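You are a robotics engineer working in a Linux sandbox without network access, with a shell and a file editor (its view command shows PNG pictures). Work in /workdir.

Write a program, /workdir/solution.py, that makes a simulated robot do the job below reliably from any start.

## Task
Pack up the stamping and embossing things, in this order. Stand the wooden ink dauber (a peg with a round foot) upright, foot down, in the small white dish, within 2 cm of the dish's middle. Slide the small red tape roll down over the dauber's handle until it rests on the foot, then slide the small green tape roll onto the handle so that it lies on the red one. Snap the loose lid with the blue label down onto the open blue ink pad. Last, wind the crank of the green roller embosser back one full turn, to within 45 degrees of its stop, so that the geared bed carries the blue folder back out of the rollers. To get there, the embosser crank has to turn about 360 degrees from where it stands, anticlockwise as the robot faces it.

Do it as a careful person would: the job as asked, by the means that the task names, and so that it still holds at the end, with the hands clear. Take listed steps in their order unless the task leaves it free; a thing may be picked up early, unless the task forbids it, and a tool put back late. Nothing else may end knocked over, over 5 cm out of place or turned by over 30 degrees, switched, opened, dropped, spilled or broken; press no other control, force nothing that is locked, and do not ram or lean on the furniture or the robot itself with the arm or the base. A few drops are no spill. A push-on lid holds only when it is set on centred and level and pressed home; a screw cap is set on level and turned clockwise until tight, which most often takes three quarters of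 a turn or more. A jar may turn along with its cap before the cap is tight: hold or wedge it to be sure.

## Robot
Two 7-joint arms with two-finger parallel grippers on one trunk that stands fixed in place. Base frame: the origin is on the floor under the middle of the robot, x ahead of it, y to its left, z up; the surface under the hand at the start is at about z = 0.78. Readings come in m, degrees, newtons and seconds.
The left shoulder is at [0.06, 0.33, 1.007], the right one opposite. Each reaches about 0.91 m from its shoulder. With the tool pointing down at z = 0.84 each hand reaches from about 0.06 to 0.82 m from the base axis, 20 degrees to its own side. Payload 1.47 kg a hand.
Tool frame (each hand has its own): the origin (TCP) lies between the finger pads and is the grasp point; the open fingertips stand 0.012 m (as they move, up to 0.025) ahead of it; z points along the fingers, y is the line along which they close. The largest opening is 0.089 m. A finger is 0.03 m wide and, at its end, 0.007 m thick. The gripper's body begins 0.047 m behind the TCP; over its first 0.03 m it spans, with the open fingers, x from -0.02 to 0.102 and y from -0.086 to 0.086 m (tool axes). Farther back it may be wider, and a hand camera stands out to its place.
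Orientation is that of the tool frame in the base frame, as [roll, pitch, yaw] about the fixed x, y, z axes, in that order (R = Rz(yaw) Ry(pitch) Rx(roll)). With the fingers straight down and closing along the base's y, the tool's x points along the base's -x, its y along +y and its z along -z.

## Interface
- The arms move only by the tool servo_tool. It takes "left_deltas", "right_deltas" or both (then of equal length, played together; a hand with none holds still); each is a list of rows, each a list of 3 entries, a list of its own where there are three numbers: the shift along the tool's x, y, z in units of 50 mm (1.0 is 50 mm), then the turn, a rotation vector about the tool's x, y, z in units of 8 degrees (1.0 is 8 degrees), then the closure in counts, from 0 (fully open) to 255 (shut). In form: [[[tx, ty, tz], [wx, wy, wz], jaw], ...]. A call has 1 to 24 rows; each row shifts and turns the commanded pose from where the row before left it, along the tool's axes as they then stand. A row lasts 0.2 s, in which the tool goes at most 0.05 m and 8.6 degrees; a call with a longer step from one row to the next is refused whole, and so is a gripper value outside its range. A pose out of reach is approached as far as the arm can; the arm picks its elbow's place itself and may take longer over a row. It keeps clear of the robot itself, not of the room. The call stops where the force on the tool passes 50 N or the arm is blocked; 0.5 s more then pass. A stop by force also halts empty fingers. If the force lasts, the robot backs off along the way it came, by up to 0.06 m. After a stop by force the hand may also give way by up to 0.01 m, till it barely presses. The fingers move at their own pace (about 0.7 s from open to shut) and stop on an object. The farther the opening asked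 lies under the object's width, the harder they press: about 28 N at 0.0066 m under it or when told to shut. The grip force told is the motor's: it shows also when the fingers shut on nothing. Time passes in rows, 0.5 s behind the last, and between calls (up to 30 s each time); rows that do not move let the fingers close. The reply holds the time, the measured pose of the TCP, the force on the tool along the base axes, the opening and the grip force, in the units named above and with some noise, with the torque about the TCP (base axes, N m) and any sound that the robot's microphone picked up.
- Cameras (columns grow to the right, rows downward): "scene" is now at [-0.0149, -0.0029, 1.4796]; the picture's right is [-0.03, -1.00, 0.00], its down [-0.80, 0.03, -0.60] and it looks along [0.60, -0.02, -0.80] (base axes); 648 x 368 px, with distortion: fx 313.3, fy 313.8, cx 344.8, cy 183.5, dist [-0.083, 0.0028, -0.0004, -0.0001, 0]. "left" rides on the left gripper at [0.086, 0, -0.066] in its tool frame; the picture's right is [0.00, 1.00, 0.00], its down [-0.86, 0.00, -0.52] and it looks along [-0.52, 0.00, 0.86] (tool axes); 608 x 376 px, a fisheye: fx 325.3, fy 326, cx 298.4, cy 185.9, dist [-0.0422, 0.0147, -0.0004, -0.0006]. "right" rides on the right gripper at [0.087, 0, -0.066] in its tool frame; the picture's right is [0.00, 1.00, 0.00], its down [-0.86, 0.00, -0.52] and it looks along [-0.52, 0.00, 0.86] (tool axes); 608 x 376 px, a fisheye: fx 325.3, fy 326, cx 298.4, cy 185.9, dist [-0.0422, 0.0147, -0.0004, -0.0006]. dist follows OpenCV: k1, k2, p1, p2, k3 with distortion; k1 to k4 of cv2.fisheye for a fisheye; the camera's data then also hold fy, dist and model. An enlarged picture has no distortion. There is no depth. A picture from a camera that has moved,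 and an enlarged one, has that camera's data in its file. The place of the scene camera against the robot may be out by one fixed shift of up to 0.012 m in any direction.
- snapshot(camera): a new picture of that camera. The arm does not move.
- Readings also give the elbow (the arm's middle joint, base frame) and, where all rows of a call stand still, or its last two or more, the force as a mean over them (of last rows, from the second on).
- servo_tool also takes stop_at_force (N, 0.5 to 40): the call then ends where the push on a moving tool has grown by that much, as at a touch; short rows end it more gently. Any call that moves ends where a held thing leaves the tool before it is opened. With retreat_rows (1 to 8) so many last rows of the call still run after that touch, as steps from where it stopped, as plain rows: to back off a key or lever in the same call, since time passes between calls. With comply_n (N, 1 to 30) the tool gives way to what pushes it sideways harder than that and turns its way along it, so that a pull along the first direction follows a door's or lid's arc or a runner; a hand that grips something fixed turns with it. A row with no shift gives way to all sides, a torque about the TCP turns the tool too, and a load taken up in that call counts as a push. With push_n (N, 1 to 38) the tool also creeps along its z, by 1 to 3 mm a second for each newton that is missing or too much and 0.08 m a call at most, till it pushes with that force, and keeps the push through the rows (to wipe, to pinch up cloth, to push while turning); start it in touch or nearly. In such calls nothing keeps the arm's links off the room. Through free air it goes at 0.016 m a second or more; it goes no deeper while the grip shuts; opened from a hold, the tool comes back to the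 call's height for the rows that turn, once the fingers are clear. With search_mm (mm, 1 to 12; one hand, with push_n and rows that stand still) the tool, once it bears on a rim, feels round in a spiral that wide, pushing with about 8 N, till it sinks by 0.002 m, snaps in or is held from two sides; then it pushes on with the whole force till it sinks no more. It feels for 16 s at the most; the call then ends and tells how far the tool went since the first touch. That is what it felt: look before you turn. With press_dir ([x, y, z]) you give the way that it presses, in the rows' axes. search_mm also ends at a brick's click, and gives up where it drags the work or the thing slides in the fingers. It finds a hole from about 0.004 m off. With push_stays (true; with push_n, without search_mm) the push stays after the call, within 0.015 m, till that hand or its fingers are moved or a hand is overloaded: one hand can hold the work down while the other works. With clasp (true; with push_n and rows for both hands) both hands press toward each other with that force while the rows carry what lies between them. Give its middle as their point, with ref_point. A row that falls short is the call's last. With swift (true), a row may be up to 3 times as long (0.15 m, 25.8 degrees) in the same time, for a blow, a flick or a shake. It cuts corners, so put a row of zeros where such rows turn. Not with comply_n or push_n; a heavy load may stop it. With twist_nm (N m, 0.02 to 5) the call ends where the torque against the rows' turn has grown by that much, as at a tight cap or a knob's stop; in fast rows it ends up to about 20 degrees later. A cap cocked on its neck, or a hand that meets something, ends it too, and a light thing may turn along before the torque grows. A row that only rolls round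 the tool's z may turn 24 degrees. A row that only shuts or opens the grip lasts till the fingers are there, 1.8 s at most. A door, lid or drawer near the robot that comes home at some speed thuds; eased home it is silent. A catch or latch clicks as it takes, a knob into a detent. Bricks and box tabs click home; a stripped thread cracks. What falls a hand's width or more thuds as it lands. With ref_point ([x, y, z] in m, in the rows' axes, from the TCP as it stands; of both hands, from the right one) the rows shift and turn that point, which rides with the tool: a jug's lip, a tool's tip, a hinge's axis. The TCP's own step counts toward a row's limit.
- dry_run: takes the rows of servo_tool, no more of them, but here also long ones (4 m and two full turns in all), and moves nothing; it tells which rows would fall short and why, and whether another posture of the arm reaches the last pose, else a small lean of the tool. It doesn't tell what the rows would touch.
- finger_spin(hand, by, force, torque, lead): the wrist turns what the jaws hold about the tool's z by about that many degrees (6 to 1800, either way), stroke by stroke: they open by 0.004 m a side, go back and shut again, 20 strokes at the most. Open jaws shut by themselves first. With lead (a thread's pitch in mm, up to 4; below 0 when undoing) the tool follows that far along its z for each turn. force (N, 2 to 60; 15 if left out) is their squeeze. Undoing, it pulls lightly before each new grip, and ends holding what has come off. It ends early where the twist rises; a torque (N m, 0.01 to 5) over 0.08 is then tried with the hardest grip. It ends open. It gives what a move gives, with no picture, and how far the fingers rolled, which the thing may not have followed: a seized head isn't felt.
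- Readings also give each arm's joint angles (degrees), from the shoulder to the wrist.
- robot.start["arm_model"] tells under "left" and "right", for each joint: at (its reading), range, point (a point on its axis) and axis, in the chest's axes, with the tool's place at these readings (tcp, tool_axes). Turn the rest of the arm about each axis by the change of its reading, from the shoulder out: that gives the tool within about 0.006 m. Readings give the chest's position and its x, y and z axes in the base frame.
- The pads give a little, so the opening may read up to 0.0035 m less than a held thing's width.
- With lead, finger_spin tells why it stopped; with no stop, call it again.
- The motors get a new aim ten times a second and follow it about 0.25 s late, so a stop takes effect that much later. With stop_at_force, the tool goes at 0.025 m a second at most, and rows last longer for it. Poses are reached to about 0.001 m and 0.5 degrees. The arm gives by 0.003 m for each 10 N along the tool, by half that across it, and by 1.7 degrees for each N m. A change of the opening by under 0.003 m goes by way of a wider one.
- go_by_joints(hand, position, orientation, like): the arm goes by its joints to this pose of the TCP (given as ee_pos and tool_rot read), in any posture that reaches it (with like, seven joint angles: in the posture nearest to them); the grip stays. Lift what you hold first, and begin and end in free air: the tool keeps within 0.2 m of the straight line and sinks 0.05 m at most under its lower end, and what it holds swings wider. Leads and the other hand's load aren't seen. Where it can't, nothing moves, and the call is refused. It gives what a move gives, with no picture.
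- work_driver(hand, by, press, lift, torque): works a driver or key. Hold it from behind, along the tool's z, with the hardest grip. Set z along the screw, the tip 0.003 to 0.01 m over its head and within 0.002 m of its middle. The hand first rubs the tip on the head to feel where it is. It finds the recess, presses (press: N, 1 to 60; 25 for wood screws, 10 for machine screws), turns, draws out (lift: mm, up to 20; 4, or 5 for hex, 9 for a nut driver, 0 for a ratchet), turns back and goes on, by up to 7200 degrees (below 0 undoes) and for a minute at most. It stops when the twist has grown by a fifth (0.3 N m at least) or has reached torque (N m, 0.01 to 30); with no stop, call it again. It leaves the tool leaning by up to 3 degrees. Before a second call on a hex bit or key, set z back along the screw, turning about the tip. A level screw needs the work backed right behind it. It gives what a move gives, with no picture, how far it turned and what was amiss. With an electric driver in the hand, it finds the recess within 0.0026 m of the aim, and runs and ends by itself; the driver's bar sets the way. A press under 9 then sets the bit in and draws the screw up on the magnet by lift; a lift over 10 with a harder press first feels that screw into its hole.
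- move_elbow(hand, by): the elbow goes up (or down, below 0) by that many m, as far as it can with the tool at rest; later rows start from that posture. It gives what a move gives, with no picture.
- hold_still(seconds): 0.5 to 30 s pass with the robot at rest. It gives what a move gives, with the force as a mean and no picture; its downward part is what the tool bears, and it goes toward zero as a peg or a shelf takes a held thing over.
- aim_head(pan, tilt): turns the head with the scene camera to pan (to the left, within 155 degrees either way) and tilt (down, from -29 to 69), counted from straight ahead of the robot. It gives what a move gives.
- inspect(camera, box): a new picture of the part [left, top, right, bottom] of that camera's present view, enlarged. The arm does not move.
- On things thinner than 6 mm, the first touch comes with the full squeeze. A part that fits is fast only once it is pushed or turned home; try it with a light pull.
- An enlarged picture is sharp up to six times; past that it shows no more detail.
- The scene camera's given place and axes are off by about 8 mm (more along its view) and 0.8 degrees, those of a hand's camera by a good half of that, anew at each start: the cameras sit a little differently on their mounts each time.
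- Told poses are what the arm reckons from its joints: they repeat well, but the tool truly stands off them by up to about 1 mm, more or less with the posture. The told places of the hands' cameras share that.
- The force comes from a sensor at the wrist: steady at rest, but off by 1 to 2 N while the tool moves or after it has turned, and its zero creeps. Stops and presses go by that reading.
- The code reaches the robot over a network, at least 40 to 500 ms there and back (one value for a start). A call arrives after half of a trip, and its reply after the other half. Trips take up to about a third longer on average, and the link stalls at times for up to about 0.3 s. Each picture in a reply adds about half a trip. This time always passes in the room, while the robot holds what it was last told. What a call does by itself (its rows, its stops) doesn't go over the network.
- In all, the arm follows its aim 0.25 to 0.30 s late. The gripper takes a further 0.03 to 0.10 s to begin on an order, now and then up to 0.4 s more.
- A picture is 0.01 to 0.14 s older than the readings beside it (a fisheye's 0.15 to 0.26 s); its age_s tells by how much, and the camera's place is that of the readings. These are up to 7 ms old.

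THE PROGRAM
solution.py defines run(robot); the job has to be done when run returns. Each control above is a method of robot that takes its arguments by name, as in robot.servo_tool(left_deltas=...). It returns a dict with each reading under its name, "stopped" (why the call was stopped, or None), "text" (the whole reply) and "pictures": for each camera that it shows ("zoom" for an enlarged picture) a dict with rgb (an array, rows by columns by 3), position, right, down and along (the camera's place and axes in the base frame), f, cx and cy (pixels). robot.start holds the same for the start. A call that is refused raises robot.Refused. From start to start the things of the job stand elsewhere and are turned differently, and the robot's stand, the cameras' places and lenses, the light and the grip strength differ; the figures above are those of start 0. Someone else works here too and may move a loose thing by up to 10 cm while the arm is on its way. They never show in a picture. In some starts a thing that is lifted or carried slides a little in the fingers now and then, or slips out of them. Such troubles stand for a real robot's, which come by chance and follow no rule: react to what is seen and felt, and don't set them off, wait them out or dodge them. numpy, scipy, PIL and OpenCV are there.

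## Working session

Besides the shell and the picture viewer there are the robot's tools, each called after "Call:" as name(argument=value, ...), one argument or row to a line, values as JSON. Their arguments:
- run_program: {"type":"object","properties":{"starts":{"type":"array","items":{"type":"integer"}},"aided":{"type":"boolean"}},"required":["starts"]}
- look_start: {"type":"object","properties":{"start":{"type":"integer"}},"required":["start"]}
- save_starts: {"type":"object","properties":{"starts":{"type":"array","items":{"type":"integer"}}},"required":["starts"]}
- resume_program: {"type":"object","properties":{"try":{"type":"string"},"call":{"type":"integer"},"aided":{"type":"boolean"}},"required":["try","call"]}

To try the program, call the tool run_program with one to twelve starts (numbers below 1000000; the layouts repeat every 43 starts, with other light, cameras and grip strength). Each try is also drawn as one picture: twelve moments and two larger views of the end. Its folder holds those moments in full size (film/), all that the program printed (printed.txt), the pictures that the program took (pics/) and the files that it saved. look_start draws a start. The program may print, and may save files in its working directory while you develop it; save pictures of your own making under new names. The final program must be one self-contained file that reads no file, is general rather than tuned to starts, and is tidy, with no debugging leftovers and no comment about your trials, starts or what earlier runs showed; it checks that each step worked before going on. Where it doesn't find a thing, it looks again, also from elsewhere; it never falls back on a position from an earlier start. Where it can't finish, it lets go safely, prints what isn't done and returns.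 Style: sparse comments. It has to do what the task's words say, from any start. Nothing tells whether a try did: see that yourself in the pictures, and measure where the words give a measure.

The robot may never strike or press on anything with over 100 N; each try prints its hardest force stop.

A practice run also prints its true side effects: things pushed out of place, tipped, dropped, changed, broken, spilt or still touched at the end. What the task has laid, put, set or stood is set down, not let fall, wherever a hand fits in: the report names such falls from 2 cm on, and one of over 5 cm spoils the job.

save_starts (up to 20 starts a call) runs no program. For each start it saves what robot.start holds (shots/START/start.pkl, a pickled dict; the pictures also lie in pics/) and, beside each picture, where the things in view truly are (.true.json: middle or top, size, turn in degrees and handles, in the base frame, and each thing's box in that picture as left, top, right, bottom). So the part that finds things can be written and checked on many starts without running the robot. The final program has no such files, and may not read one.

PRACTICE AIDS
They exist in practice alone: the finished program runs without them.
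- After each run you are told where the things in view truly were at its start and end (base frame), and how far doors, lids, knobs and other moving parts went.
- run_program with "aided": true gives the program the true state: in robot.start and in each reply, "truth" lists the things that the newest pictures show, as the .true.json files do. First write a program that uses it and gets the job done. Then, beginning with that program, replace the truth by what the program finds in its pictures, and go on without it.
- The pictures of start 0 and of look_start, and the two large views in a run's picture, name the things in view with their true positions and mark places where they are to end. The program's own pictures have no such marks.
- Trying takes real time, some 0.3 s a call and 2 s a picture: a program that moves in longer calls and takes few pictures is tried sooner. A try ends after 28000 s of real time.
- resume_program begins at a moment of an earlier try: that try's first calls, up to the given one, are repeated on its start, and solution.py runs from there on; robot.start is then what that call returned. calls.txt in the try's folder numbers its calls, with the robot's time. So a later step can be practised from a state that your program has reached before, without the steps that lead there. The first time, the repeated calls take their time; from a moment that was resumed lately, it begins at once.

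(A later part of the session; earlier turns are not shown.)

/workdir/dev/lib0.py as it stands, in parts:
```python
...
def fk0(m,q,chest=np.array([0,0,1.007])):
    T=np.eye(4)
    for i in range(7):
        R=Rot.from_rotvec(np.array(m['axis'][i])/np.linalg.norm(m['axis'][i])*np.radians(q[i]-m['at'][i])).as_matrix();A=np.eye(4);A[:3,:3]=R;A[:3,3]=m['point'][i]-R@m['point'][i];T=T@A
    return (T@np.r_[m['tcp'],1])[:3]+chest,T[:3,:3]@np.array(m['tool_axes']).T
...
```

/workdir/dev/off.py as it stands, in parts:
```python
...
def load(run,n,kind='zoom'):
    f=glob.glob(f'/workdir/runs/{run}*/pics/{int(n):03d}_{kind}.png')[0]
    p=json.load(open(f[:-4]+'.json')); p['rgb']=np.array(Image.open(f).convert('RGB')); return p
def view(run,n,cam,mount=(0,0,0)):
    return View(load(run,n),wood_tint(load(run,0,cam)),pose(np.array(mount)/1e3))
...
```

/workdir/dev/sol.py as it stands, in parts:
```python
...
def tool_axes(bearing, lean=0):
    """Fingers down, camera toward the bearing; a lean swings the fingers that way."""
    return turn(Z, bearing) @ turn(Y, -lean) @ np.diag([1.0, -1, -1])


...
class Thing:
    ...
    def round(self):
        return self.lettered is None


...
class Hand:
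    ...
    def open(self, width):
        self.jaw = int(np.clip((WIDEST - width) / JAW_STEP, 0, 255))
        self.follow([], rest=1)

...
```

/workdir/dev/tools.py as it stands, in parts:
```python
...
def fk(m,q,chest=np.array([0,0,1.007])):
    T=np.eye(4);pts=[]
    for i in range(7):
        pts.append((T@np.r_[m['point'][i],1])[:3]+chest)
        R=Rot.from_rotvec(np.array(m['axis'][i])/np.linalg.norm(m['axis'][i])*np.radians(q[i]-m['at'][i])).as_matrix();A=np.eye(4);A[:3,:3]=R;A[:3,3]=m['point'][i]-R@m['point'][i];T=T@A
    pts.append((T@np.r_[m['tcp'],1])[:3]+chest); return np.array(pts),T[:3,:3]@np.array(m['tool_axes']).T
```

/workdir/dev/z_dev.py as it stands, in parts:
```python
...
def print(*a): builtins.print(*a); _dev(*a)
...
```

Call:
run_program(
  starts=[1,32],
  aided=true,
)

```text
start 1: the program ran to its end; ended at 297 s after 180 calls; force stops 0; side effects: none; picture: runs/013_start1/film.png
truly, at the start (base frame, m): ink dauber middle [0.55, -0.18, 0.816], turned -90.0 degrees; bead dish top [0.59, -0.03, 0.784], turned -90.0 degrees; washi tape roll middle [0.42, -0.07, 0.79], turned -90.0 degrees; washi tape roll middle [0.42, -0.23, 0.79], turned -90.0 degrees; ink pad middle [0.47, 0.1, 0.787], turned -90.0 degrees; embosser crank middle [0.933, 0.18, 0.835], turned to 360.2 degrees (shut 0.0, open 1080.0); filming light switch middle [0.55, 0.131, 1.257], slid to -0.0 (shut 0.0, open 0.01); ink pad lid middle [0.47, 0.23, 0.785], turned -90.0 degrees; card offcut middle [0.625, 0.194, 0.784], turned -95.0 degrees; card offcut middle [0.625, 0.218, 0.784], turned -91.0 degrees; sorting dish middle [0.59, -0.03, 0.794], turned -90.0 degrees; scrap tray middle [0.625, 0.23, 0.792], turned -90.0 degrees; card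 offcut middle [0.625, 0.242, 0.784], turned -87.0 degrees; card offcut middle [0.625, 0.266, 0.784], turned -83.0 degrees
truly, at the end (base frame, m): ink dauber middle [0.591, -0.031, 0.82], turned -77.0 degrees; bead dish top [0.59, -0.03, 0.784], turned -90.0 degrees; washi tape roll middle [0.591, -0.03, 0.808], turned -96.0 degrees; washi tape roll middle [0.59, -0.031, 0.828], turned -66.0 degrees; ink pad middle [0.471, 0.1, 0.787], turned -90.0 degrees; embosser crank middle [0.933, 0.187, 0.835], turned to 9.5 degrees (shut 0.0, open 1080.0); ink pad lid middle [0.471, 0.1, 0.793], turned -90.0 degrees; card offcut middle [0.625, 0.266, 0.784], turned -83.0 degrees; card offcut middle [0.625, 0.242, 0.784], turned -87.0 degrees; scrap tray middle [0.625, 0.23, 0.792], turned -90.0 degrees; card offcut middle [0.625, 0.218, 0.784], turned -91.0 degrees; card offcut middle [0.625, 0.194, 0.784], turned -95.0 degrees; card panel middle [0.71, 0.31, 0.78], turned -93.0 degrees; sorting dish middle [0.59, -0.03, 0.794], turned -90.0 degrees
truly, parts that move: embosser crank turns from 0 (shut) to 1080 (open) degrees: 360.2 at the start, 9.5 to 360.3 on the way, 9.5 at the end; filming light switch slides from 0 (shut) to 10 (open) mm: -0 at the start, -0 to -0 on the way, -0 at the end; ribbon bow turns from -9 (shut) to 60 (open) degrees: -4.5 at the start, -4.5 to -4.5 on the way, -4.5 at the end; ribbon bow turns from -4 (shut) to 60 (open) degrees: 0 at the start, 0 to 0 on the way, 0 at the end; card front turns from 0 (shut) to 172 (open) degrees: -0 at the start, -0 to -0 on the way, -0 at the end; embossing folder turns from 0 (shut) to 115 (open) degrees: -0 at the start, -0 to -0 on the way, -0 at the end; embosser bed slides from 0 (shut) to 194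 (open) mm: 64.7 at the start, 1.7 to 64.7 on the way, 1.7 at the end; punch lever turns from 0 (shut) to 16 (open) degrees: -0 at the start, -0 to -0 on the way, -0 at the end
Setback: the green roll is not where it was.
Setback: the crank's handle left the fingers.
Setback: the crank's handle left the fingers.
All steps are done.

start 32: the program ran to its end; ended at 224 s after 164 calls; force stops 0; side effects: none; picture: runs/013_start32/film.png
truly, at the start (base frame, m): ink dauber middle [0.45, -0.18, 0.816], turned -90.0 degrees; bead dish top [0.49, -0.03, 0.784], turned -90.0 degrees; washi tape roll middle [0.32, -0.07, 0.79], turned -90.0 degrees; washi tape roll middle [0.32, -0.23, 0.79], turned -90.0 degrees; ink pad middle [0.37, 0.1, 0.787], turned -90.0 degrees; embosser crank middle [0.833, 0.18, 0.835], turned to 360.2 degrees (shut 0.0, open 1080.0); sorting dish middle [0.49, -0.03, 0.794], turned -90.0 degrees; ink pad lid middle [0.37, 0.23, 0.785], turned -90.0 degrees; card offcut middle [0.525, 0.194, 0.784], turned -95.0 degrees; scrap tray middle [0.525, 0.23, 0.792], turned -90.0 degrees; card offcut middle [0.525, 0.218, 0.784], turned -91.0 degrees; card offcut middle [0.525, 0.242, 0.784], turned -87.0 degrees; card offcut middle [0.525, 0.266, 0.784], turned -83.0 degrees
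truly, at the end (base frame, m): ink dauber middle [0.49, -0.03, 0.82], turned -91.0 degrees; bead dish top [0.49, -0.03, 0.784], turned -90.0 degrees; washi tape roll middle [0.49, -0.03, 0.808], turned -85.0 degrees; washi tape roll middle [0.489, -0.03, 0.828], turned -76.0 degrees; ink pad middle [0.37, 0.101, 0.787], turned -90.0 degrees; embosser crank middle [0.833, 0.18, 0.835], turned to 360.2 degrees (shut 0.0, open 1080.0); ink pad lid middle [0.37, 0.101, 0.793], turned -90.0 degrees; card offcut middle [0.525, 0.266, 0.784], turned -83.0 degrees; card offcut middle [0.525, 0.242, 0.784], turned -87.0 degrees; scrap tray middle [0.525, 0.23, 0.792], turned -90.0 degrees; card offcut middle [0.525, 0.218, 0.784], turned -91.0 degrees; card offcut middle [0.525, 0.194, 0.784], turned -95.0 degrees; card panel middle [0.61, 0.31, 0.78], turned -93.0 degrees; wax pick middle [0.587, -0.387, 0.79], turned 99.0 degrees; sorting dish middle [0.49, -0.03, 0.794], turned -90.0 degrees; card insert middle [0.67, 0.435, 0.78], turned -90.0 degrees
truly, parts that move: embosser crank turns from 0 (shut) to 1080 (open) degrees: 360.2 at the start, 360.2 to 360.2 on the way, 360.2 at the end; card front turns from 0 (shut) to 172 (open) degrees: -0 at the start, -0 to -0 on the way, -0 at the end; tweezer grip turns from 0 (shut) to 4 (open) degrees: -0 at the start, -0 to -0 on the way, -0 at the end; ribbon bow turns from -9 (shut) to 60 (open) degrees: -4.5 at the start, -4.5 to -4.5 on the way, -4.5 at the end; ribbon bow turns from -4 (shut) to 60 (open) degrees: 0 at the start, 0 to 0 on the way, 0 at the end; embossing folder turns from 0 (shut) to 115 (open) degrees: -0 at the start, -0 to -0 on the way, -0 at the end; embosser bed slides from 0 (shut) to 194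 (open) mm: 64.7 at the start, 64.7 to 64.7 on the way, 64.7 at the end
Setback: stopped in row 4 (left hand): the arm was blocked (forearm on something outside); the commanded pose is now the measured one.
Setback: stopped in row 4 (left hand): the arm was blocked (forearm on something outside); the commanded pose is now the measured one.
Setback: stopped in row 4 (left hand): the arm was blocked (forearm on something outside); the commanded pose is now the measured one.
Setback: stopped in row 4 (left hand): the arm was blocked (forearm on something outside); the commanded pose is now the measured one.
Setback: stopped in row 4 (left hand): the arm was blocked (forearm on something outside); the commanded pose is now the measured one.
Setback: stopped in row 4 (left hand): the arm was blocked (forearm on something outside); the commanded pose is now the measured one.
Setback: stopped in row 4 (left hand): the arm was blocked (forearm on something outside); the commanded pose is now the measured one.
Not done: the crank wound back.
```

```bash
cd /workdir; for r in runs/013* runs/014*; do echo $r; grep -n -A60 "find lid" $r/dev.txt | tail -n 24 | cut -c1-150; done
```

```text
runs/013_start1
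67-  crank -0.5 7.5
68-  [141] servo_tool left [0.8878, 0.1206, 0.8553] F [-0.8, 0.5, -1.2] w 0.0218 2.8 J [ 33  71 -32  59  18   4  18] []
69-  [142] servo_tool left [0.8864, 0.1162, 0.9144] F [-1.1, -0.9, 1.2] w 0.0218 3.3 J [ 37  68 -37  66  19  -6  20] ['the held thing left the tool; t
70-  [143] servo_tool left [0.8858, 0.1168, 0.9148] F [-0.3, -1.4, 1.1] w 0.0218 1.9 J [ 37  68 -36  66  19 -10  20] ['the held thing left the tool; t
71-Setback: the crank's handle left the fingers.
72-  [149] find embosser 0.73 [960.8 179.2 781.5] tilt 0.0 h 0.2 
73-  crank -0.5 110.5
74-  [155] servo_tool left [0.8875, 0.1172, 0.9056] F [-2.0, -0.9, 1.5] w 0.0218 2.7 J [ 37  69 -37  65  20  -6  19] ['the held thing left the tool; t
75-  [156] servo_tool left [0.887, 0.1202, 0.913] F [0.5, 0.0, 0.8] w 0.0218 2.1 J [ 38  68 -38  66  21  -8  20] ['the held thing left the tool; the c
76-  [157] servo_tool left [0.8858, 0.1347, 0.932] F [0.2, 0.0, 0.3] w 0.0218 2.8 J [ 36  66 -36  69  20 -14  18] ['the held thing left the tool; the 
77-  [158] servo_tool left [0.8866, 0.1475, 0.9405] F [1.0, 1.4, 1.2] w 0.0218 2.8 J [ 36  65 -36  70  19 -15  18] ['the held thing left the tool; the
78-  [159] servo_tool left [0.8861, 0.2136, 0.9345] F [0.8, 0.0, -1.9] w 0.0218 3.1 J [ 25  59 -24  76   9 -21  16] []
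79-  [160] servo_tool left [0.8867, 0.2445, 0.8783] F [-1.1, 2.2, 0.3] w 0.0218 2.9 J [ 16  59 -15  75   1 -12  14] []
80-  [161] servo_tool left [0.8867, 0.244, 0.8696] F [1.4, 1.4, -2.1] w 0.0218 2.3 J [ 16  60 -16  74   2 -10  14] ['the held thing left the tool; the
81-  [162] servo_tool left [0.8881, 0.2404, 0.8536] F [0.9, 0.5, -1.8] w 0.0218 2.9 J [ 16  61 -14  71   1  -6  14] ['the held thing left the tool; th
82-  [163] servo_tool left [0.8882, 0.1893, 0.8183] F [1.4, 0.9, -0.3] w 0.0218 2.5 J [ 22  68 -19  64   4  -1  19] []
83-  [167] find embosser 0.00  
84-  [168] go_by_joints left [0.3266, 0.2859, 0.8802] F [1.6, -3.0, -1.0] w 0.0506 0.0 J [ 10 -34  -1 163  -1  52  10] []
85-  [173] find embosser 1.21 [968.6 180.3 780. ] tilt 0.0 h -0.1 
86-  [175] go_by_joints left [0.8137, 0.1801, 0.9002] F [-0.8, -0.1, -0.4] w 0.0506 0.1 J [ 34  50 -24  96  17 -26   9] []
87-  [178] find embosser 0.66 [960.8 179.2 781.6] tilt 0.0 h -0.0 
88-  crank -0.5 350.0
89-  [179] go_by_joints left [0.3265, 0.2853, 0.8803] F [1.7, -3.2, -0.9] w 0.0506 0.1 J [ 11 -35  -2 163  -1  52  11] []
90-All steps are done.
runs/013_start32
62-  crank 358.0 0.5
63-  [131] servo_tool left [0.7254, 0.1783, 0.8534] F [-0.3, -0.3, 0.1] w 0.0499 0.1 J [ 31  41 -12 114  28 -32  -5] ['the left forearm leant on somet
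64-  [132] servo_tool left [0.7064, 0.1803, 0.8525] F [-0.6, -0.2, 0.2] w 0.0499 0.1 J [ 31  39 -11 119  28 -35  -5] ['the left forearm leant on somet
65-Setback: stopped in row 4 (left hand): the arm was blocked (forearm on something outside); the commanded pose is now the measured one.
66-  [136] find embosser 0.82 [861.  179.9 779.9] tilt 0.0 h 0.3 
67-  crank 358.0 0.0
68-  [138] servo_tool left [0.7137, 0.1772, 0.8467] F [-0.6, -0.1, 0.0] w 0.0499 0.0 J [ 32  40 -11 117  28 -32  -5] ['the left forearm leant on somet
69-Setback: stopped in row 4 (left hand): the arm was blocked (forearm on something outside); the commanded pose is now the measured one.
70-  [143] find embosser 0.70 [860.8 179.7 779.9] tilt 0.0 h 0.0 
71-  crank 358.0 0.5
72-  [145] servo_tool left [0.7243, 0.1803, 0.8508] F [-0.4, -0.1, 0.3] w 0.0499 0.1 J [ 31  41 -12 115  28 -32  -5] ['the left forearm leant on somet
73-  [146] servo_tool left [0.7065, 0.1794, 0.8499] F [-0.6, -0.1, 0.2] w 0.0499 0.1 J [ 32  39 -11 119  29 -34  -5] ['the left forearm leant on somet
74-Setback: stopped in row 4 (left hand): the arm was blocked (forearm on something outside); the commanded pose is now the measured one.
75-  [150] find embosser 0.84 [860.8 179.9 780.4] tilt 0.0 h 0.2 
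76-  crank 358.0 1.0
77-  [152] servo_tool left [0.7134, 0.1763, 0.8488] F [-0.2, 0.0, -0.2] w 0.0499 0.2 J [ 32  40 -11 117  29 -33  -5] ['the left forearm leant on somet
78-Setback: stopped in row 4 (left hand): the arm was blocked (forearm on something outside); the commanded pose is now the measured one.
79-  [157] find embosser 0.82 [860.9 179.4 780. ] tilt 0.0 h 0.1 
80-  crank 358.0 1.0
81-  [159] servo_tool left [0.7246, 0.1791, 0.8492] F [-0.2, -0.4, 0.4] w 0.0499 0.0 J [ 31  41 -12 114  28 -31  -6] ['the left forearm leant on somet
82-  [160] servo_tool left [0.7065, 0.1794, 0.8502] F [-0.4, 0.1, 0.2] w 0.0499 0.0 J [ 32  39 -11 119  28 -33  -6] ['the left forearm leant on someth
83-Setback: stopped in row 4 (left hand): the arm was blocked (forearm on something outside); the commanded pose is now the measured one.
84-  [163] go_by_joints left [0.3253, 0.2804, 0.88] F [0.0, -0.1, -0.5] w 0.0499 0.0 J [ 11 -34   0 163   0  52  11] []
85-Not done: the crank wound back.
runs/014*grep: runs/014*/dev.txt: No such file or directory
```

```bash
cd /workdir/dev; python3 off.py 013_start1 149 167 178; cat > k4.py <<'E'
import sys,pickle,json; sys.path.insert(0,'/workdir/dev')
from sol import tool_axes
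from tools import *
st=pickle.load(open(f'/workdir/shots/0/start.pkl','rb')); m=st['arm_model']['left']
C=np.array([[.470,.150,1.162],[.671,.189,1.197],[.670,.096,1.298],[.469,.057,1.263]])
G=np.array([C[0]+a*(C[1]-C[0])+b*(C[3]-C[0]) for a in np.linspace(0,1,12) for b in np.linspace(0,1,8)])
def clear(q,o):
    P,R=fk(m,q); pts=np.vstack([np.linspace(P[i],P[i+1],8) for i in range(1,7)]+[P[-1]+R@[.1,0,-.07]])
    return np.linalg.norm(pts[:,None]-G-o,axis=2).min()
def off(dx,dy): return np.array([dx-.54,dy+.08,0])
def ik(p,R,q0,w=.02):
    lo,hi=np.array(m['range']).T
    def res(q):
        a,A=fk0(m,q); return np.r_[(a-p)*1e3,Rot.from_matrix(R.T@A).as_rotvec()*300,(q-q0)*w]
    r=least_squares(res,q0,bounds=(lo+4,hi-4)); return r.x,np.linalg.norm(r.fun[:6])
if __name__=='__main__':
  print(np.round(np.array(m['point']),3),m['tcp'])
  print('contacts',clear(np.array([0,24,48,106,-22,59,21.]),off(.54,-.08)),clear(np.array([31,41,-12,114,28,-32,-5.]),off(.49,-.03)),clear(np.array([32,39,-11,119,28,-35,-5.]),off(.49,-.03)))
  for like in([35,47,-20,103,22,-28,3],[-10,50,35,105,60,-35,-80],[-20,60,55,105,-60,35,30],[-20,60,55,105,90,-45,-120],[-30,70,70,105,-90,45,30]):
    print(like)
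    for dx,dy in((.49,-.03),(.54,.07),(.59,-.03),(.59,-.13)):
      o=off(dx,dy); q,e=ik(np.array([.757,.13,.9])+o,tool_axes(0,65),np.array(like,float)); P,_=fk(m,q); cr=[]; q1=q
      for a in range(0,360,30):
        R=tool_axes(0,min(72,max(52,60-12*np.cos(np.radians(a))))); c=np.array([.847,.13-.066*np.sin(np.radians(a)),.876-.066*np.cos(np.radians(a))])+o-.01*R[:,2]
        q,e=ik(c,R,q); cr.append((clear(q,o),e,fk(m,q)[0][5][2],abs(q[5])))
      cr=np.array(cr); print('  ',dx,dy,np.round(q1),'elbow',np.round(P[3],2),'clear %.3f %.3f err %.1f wrist z %.3f J6 %d'%(clear(q1,o),cr[:,0].min(),cr[:,1].max(),cr[:,2].min(),cr[:,3].min()))
E
python3 k4.py
```

```text
[[ 0.06   0.33   0.   ]
 [ 0.06   0.33   0.   ]
 [-0.016  0.408  0.272]
 [ 0.024  0.381  0.291]
 [ 0.302  0.19   0.392]
 [ 0.302  0.19   0.392]
 [ 0.363  0.146  0.295]] [0.3634, 0.1461, 0.1448]
contacts 0.10121428263702544 0.10521952965391829 0.11350865526949457
[35, 47, -20, 103, 22, -28, 3]
   0.49 -0.03 [ 39.  37. -20. 122.  24. -39.   2.] elbow [0.24 0.21 1.21] clear 0.114 0.090 err 0.0 wrist z 0.908 J6 12
   0.54 0.07 [ 19.  39. -16. 116.   3. -38.   9.] elbow [0.28 0.27 1.2 ] clear 0.123 0.099 err 0.0 wrist z 0.909 J6 12
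   0.59 -0.03 [ 33.  49. -21.  97.  22. -27.   3.] elbow [0.28 0.21 1.16] clear 0.154 0.140 err 0.0 wrist z 0.909 J6 0
   0.59 -0.13 [ 53.  60. -39.  87.  35. -15.   9.] elbow [0.25 0.13 1.12] clear 0.177 0.200 err 38.5 wrist z 0.912 J6 14
[-10, 50, 35, 105, 60, -35, -80]
   0.49 -0.03 [-14.  49.  49. 114.  39. -58. -50.] elbow [0.31 0.35 1.17] clear 0.106 0.084 err 0.0 wrist z 0.957 J6 35
   0.54 0.07 [-29.  52.  52. 110.  31. -48. -56.] elbow [0.3  0.41 1.16] clear 0.119 0.096 err 0.0 wrist z 0.921 J6 11
   0.59 -0.03 [ -4.  58.  41.  86.  46. -44. -63.] elbow [0.33 0.32 1.13] clear 0.133 0.139 err 0.0 wrist z 0.909 J6 1
   0.59 -0.13 [ 14.  64.  35.  64.  62. -44. -74.] elbow [0.33 0.23 1.09] clear 0.140 0.163 err 80.2 wrist z 0.917 J6 0
[-20, 60, 55, 105, -60, 35, 30]
   0.49 -0.03 [ -50.   62.   76.  119. -145.   55.  103.] elbow [0.27 0.5  1.14] clear 0.156 0.145 err 0.0 wrist z 0.960 J6 41
   0.54 0.07 [ -59.   72.   78.  110. -148.   44.   89.] elbow [0.25 0.55 1.09] clear 0.170 0.160 err 0.0 wrist z 0.943 J6 32
   0.59 -0.03 [ -35.   65.   66.   93. -141.   43.   97.] elbow [0.31 0.45 1.11] clear 0.160 0.155 err 0.0 wrist z 0.940 J6 32
   0.59 -0.13 [ -17.   61.   57.   84. -133.   45.  102.] elbow [0.33 0.37 1.12] clear 0.156 0.196 err 2.7 wrist z 0.936 J6 39
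[-20, 60, 55, 105, 90, -45, -120]
   0.49 -0.03 [-25.  66.  70. 111.  36. -69. -71.] elbow [0.33 0.4  1.11] clear 0.131 0.112 err 0.0 wrist z 0.973 J6 49
   0.54 0.07 [-38.  71.  75. 106.  33. -58. -82.] elbow [0.31 0.46 1.09] clear 0.132 0.118 err 0.0 wrist z 0.995 J6 39
   0.59 -0.03 [-13.  69.  63.  82.  42. -53. -80.] elbow [0.35 0.35 1.09] clear 0.135 0.121 err 47.5 wrist z 0.986 J6 24
   0.59 -0.13 [  8.  71.  51.  61.  54. -51. -83.] elbow [0.34 0.25 1.07] clear 0.141 0.164 err 80.2 wrist z 0.917 J6 0
[-30, 70, 70, 105, -90, 45, 30]
   0.49 -0.03 [ -53.   77.   83.  120. -150.   63.   91.] elbow [0.27 0.53 1.07] clear 0.172 0.163 err 0.0 wrist z 0.952 J6 49
   0.54 0.07 [ -61.   84.   84.  111. -150.   50.   79.] elbow [0.25 0.56 1.03] clear 0.185 0.176 err 0.0 wrist z 0.937 J6 38
   0.59 -0.03 [ -40.   79.   79.   95. -147.   51.   85.] elbow [0.31 0.48 1.06] clear 0.178 0.171 err 0.0 wrist z 0.936 J6 38
   0.59 -0.13 [ -24.   75.   74.   87. -143.   55.   91.] elbow [0.34 0.4  1.07] clear 0.173 0.196 err 2.7 wrist z 0.936 J6 44
```

View /workdir/pics/m.png

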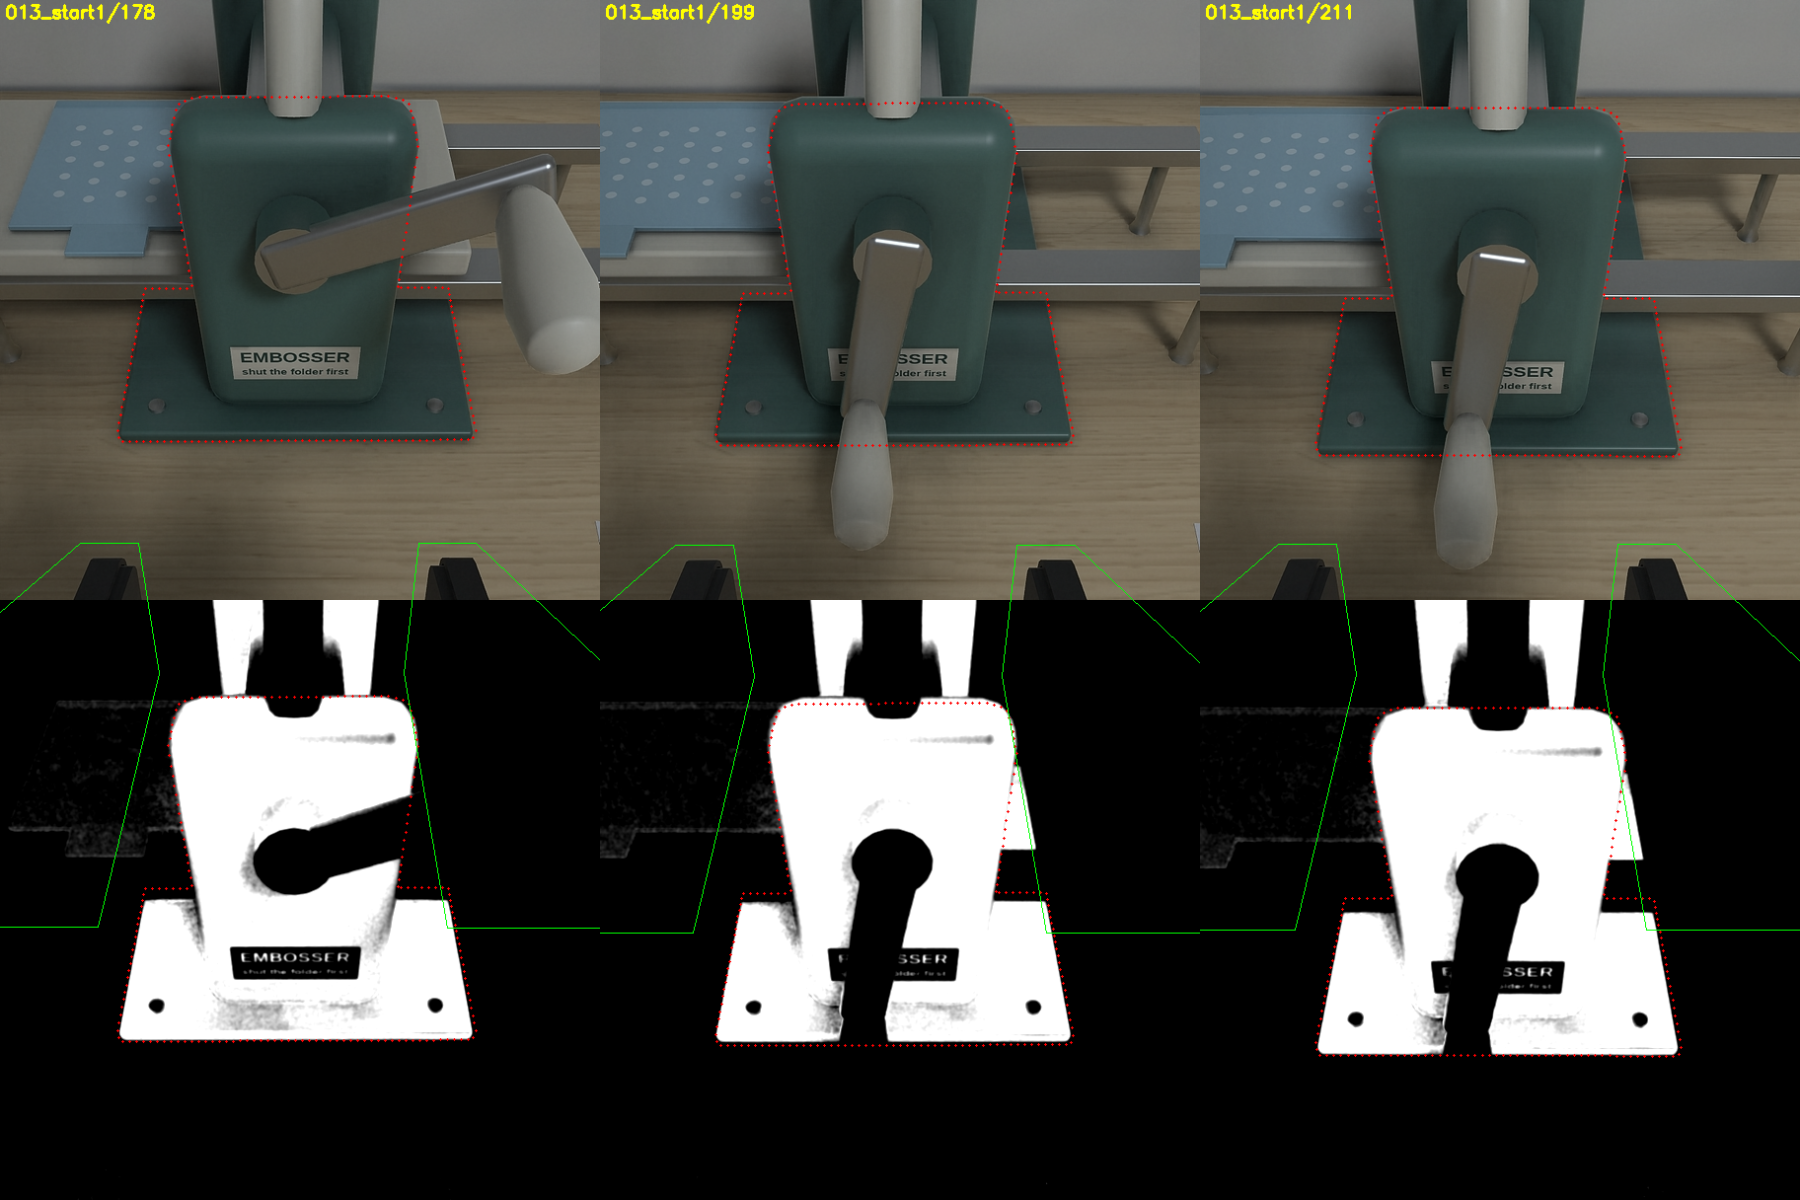

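```bash
cd /workdir/dev; cat > k5.py <<'E'
from k4 import *
LIKE=np.array([-40,70,72,100,-143,48,95.])
for r0,z0,READY in((.27,.88,[12,-35,0,163,0,52,12]),(.27,.88,[-50,35,70,150,-40,60,30]),(.30,.88,[-70,50,85,150,-50,70,20]),(.3,.9,[-70,70,90,150,-70,90,20])):
  print(READY)
  for dx,dy in((.49,-.03),(.49,-.08),(.54,.07),(.59,-.03),(.59,-.13)):
    o=off(dx,dy); view=np.array([.757,.13,.9])+o; q1,e=ik(view,tool_axes(0,65),LIKE)
    az=np.arctan2(view[1]-.33,view[0]+.155-.06); r=np.array([.06+r0*np.cos(az),.33+r0*np.sin(az),z0])
    q0,e0=ik(r,tool_axes(0,0),np.array(READY,float))
    Q=[q0+(q1-q0)*t for t in np.linspace(0,1,21)]; F=[fk(m,q) for q in Q]; T=np.array([f[0][-1] for f in F])
    line=np.linspace(T[0],T[-1],50); dev=np.linalg.norm(T[:,None]-line,axis=2).min(1).max()
    print('  ',dx,dy,np.round(q0),np.round(q1),'e %.1f clear %.3f'%(e+e0,min(clear(q,o) for q in Q)),'z',np.round([T[:,2].min(),T[:,2].max()],2),'dev %.2f'%dev,'mid',np.round(T[10]-o,2))
for lo,yaw in((52,0),(56,0),(60,0),(56,-8)):
  for dx,dy in((.59,-.13),(.49,-.03),(.59,.07)):
    o=off(dx,dy); q=LIKE; cr=[]
    for a in range(0,360,30):
        R=tool_axes(yaw,(lo+70)/2-(70-lo)/2*np.cos(np.radians(a))); c=np.array([.847,.13-.066*np.sin(np.radians(a)),.876-.066*np.cos(np.radians(a))])+o-.01*R[:,2]
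        q,e=ik(c,R,q); P=fk(m,q)[0]; cr.append((clear(q,o),e,P[5][2],P[6][2],q[3]))
    cr=np.array(cr); print(lo,yaw,dx,dy,'clear %.3f err %.1f wrist z %.3f %.3f J4 %d'%(cr[:,0].min(),cr[:,1].max(),cr[:,2].min(),cr[:,3].min(),cr[:,4].min()))
E
python3 k5.py
```

```text
[12, -35, 0, 163, 0, 52, 12]
   0.49 -0.03 [ 11. -35.  -1. 163.  -1.  52.  11.] [ -51.   63.   77.  119. -146.   55.  102.] e 0.0 clear 0.129 z [0.77 0.9 ] dev 0.12 mid [0.52 0.27 0.79]
   0.49 -0.08 [ 13. -35.   1. 163.   1.  52.  13.] [ -42.   63.   76.  116. -144.   60.  103.] e 0.0 clear 0.138 z [0.78 0.9 ] dev 0.11 mid [0.52 0.29 0.8 ]
   0.54 0.07 [  8. -35.  -5. 163.  -3.  52.   6.] [ -57.   66.   74.  109. -147.   40.   95.] e 0.0 clear 0.121 z [0.78 0.9 ] dev 0.11 mid [0.52 0.2  0.8 ]
   0.59 -0.03 [ 11. -35.  -1. 163.  -1.  52.  10.] [ -38.   70.   72.   94. -143.   46.   92.] e 0.0 clear 0.130 z [0.81 0.9 ] dev 0.09 mid [0.51 0.2  0.83]
   0.59 -0.13 [ 14. -35.   2. 163.   1.  52.  14.] [ -24.   73.   72.   86. -142.   54.   92.] e 0.0 clear 0.128 z [0.83 0.9 ] dev 0.09 mid [0.5  0.22 0.84]
[-50, 35, 70, 150, -40, 60, 30]
   0.49 -0.03 [-108.   64.  122.  158.  -52.   76.   54.] [ -51.   63.   77.  119. -146.   55.  102.] e 0.0 clear 0.134 z [0.88 0.9 ] dev 0.05 mid [0.6  0.22 0.9 ]
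   0.49 -0.08 [-105.   63.  122.  158.  -51.   75.   56.] [ -42.   63.   76.  116. -144.   60.  103.] e 0.0 clear 0.143 z [0.88 0.9 ] dev 0.05 mid [0.6  0.23 0.9 ]
   0.54 0.07 [-113.   65.  121.  158.  -53.   78.   47.] [ -57.   66.   74.  109. -147.   40.   95.] e 0.0 clear 0.110 z [0.88 0.92] dev 0.05 mid [0.59 0.18 0.91]
   0.59 -0.03 [-109.   64.  122.  158.  -52.   76.   53.] [ -38.   70.   72.   94. -143.   46.   92.] e 0.0 clear 0.133 z [0.88 0.93] dev 0.06 mid [0.57 0.22 0.93]
   0.59 -0.13 [-104.   62.  122.  158.  -51.   75.   58.] [ -24.   73.   72.   86. -142.   54.   92.] e 0.0 clear 0.152 z [0.88 0.93] dev 0.07 mid [0.57 0.25 0.93]
[-70, 50, 85, 150, -50, 70, 20]
   0.49 -0.03 [-102.   59.  117.  153.  -52.   73.   53.] [ -51.   63.   77.  119. -146.   55.  102.] e 0.0 clear 0.131 z [0.88 0.9 ] dev 0.05 mid [0.62 0.21 0.9 ]
   0.49 -0.08 [-99.  58. 118. 153. -52.  72.  56.] [ -42.   63.   76.  116. -144.   60.  103.] e 0.0 clear 0.140 z [0.88 0.9 ] dev 0.05 mid [0.61 0.23 0.9 ]
   0.54 0.07 [-108.   61.  117.  153.  -54.   75.   47.] [ -57.   66.   74.  109. -147.   40.   95.] e 0.0 clear 0.106 z [0.88 0.92] dev 0.05 mid [0.61 0.18 0.91]
   0.59 -0.03 [-103.   59.  117.  153.  -53.   74.   52.] [ -38.   70.   72.   94. -143.   46.   92.] e 0.0 clear 0.129 z [0.88 0.93] dev 0.06 mid [0.59 0.22 0.93]
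   0.59 -0.13 [-98.  57. 118. 153. -51.  72.  57.] [ -24.   73.   72.   86. -142.   54.   92.] e 0.0 clear 0.147 z [0.88 0.93] dev 0.07 mid [0.59 0.25 0.93]
[-70, 70, 90, 150, -70, 90, 20]
   0.49 -0.03 [-93.  74. 118. 150. -58.  89.  60.] [ -51.   63.   77.  119. -146.   55.  102.] e 0.0 clear 0.125 z [0.89 0.9 ] dev 0.04 mid [0.62 0.2  0.89]
   0.49 -0.08 [-91.  73. 118. 150. -58.  88.  63.] [ -42.   63.   76.  116. -144.   60.  103.] e 0.0 clear 0.138 z [0.89 0.9 ] dev 0.04 mid [0.62 0.22 0.89]
   0.54 0.07 [-99.  76. 118. 150. -59.  91.  54.] [ -57.   66.   74.  109. -147.   40.   95.] e 0.0 clear 0.102 z [0.9 0.9] dev 0.03 mid [0.61 0.17 0.9 ]
   0.59 -0.03 [-94.  74. 118. 150. -58.  89.  59.] [ -38.   70.   72.   94. -143.   46.   92.] e 0.0 clear 0.133 z [0.9  0.91] dev 0.04 mid [0.59 0.2  0.9 ]
   0.59 -0.13 [-89.  72. 118. 150. -57.  87.  64.] [ -24.   73.   72.   86. -142.   54.   92.] e 0.0 clear 0.157 z [0.89 0.91] dev 0.04 mid [0.58 0.24 0.9 ]
52 0 0.59 -0.13 clear 0.181 err 0.5 wrist z 0.937 0.908 J4 22
52 0 0.49 -0.03 clear 0.140 err 0.0 wrist z 0.961 0.908 J4 90
52 0 0.59 0.07 clear 0.157 err 0.0 wrist z 0.933 0.908 J4 61
56 0 0.59 -0.13 clear 0.165 err 0.0 wrist z 0.928 0.899 J4 28
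56 0 0.49 -0.03 clear 0.140 err 0.0 wrist z 0.953 0.899 J4 92
56 0 0.59 0.07 clear 0.155 err 0.0 wrist z 0.925 0.899 J4 62
60 0 0.59 -0.13 clear 0.165 err 0.0 wrist z 0.920 0.890 J4 33
60 0 0.49 -0.03 clear 0.141 err 0.0 wrist z 0.944 0.890 J4 93
60 0 0.59 0.07 clear 0.152 err 0.0 wrist z 0.918 0.890 J4 63
56 -8 0.59 -0.13 clear 0.182 err 0.0 wrist z 0.919 0.899 J4 34
56 -8 0.49 -0.03 clear 0.158 err 0.0 wrist z 0.945 0.899 J4 90
56 -8 0.59 0.07 clear 0.179 err 0.0 wrist z 0.910 0.899 J4 60
```

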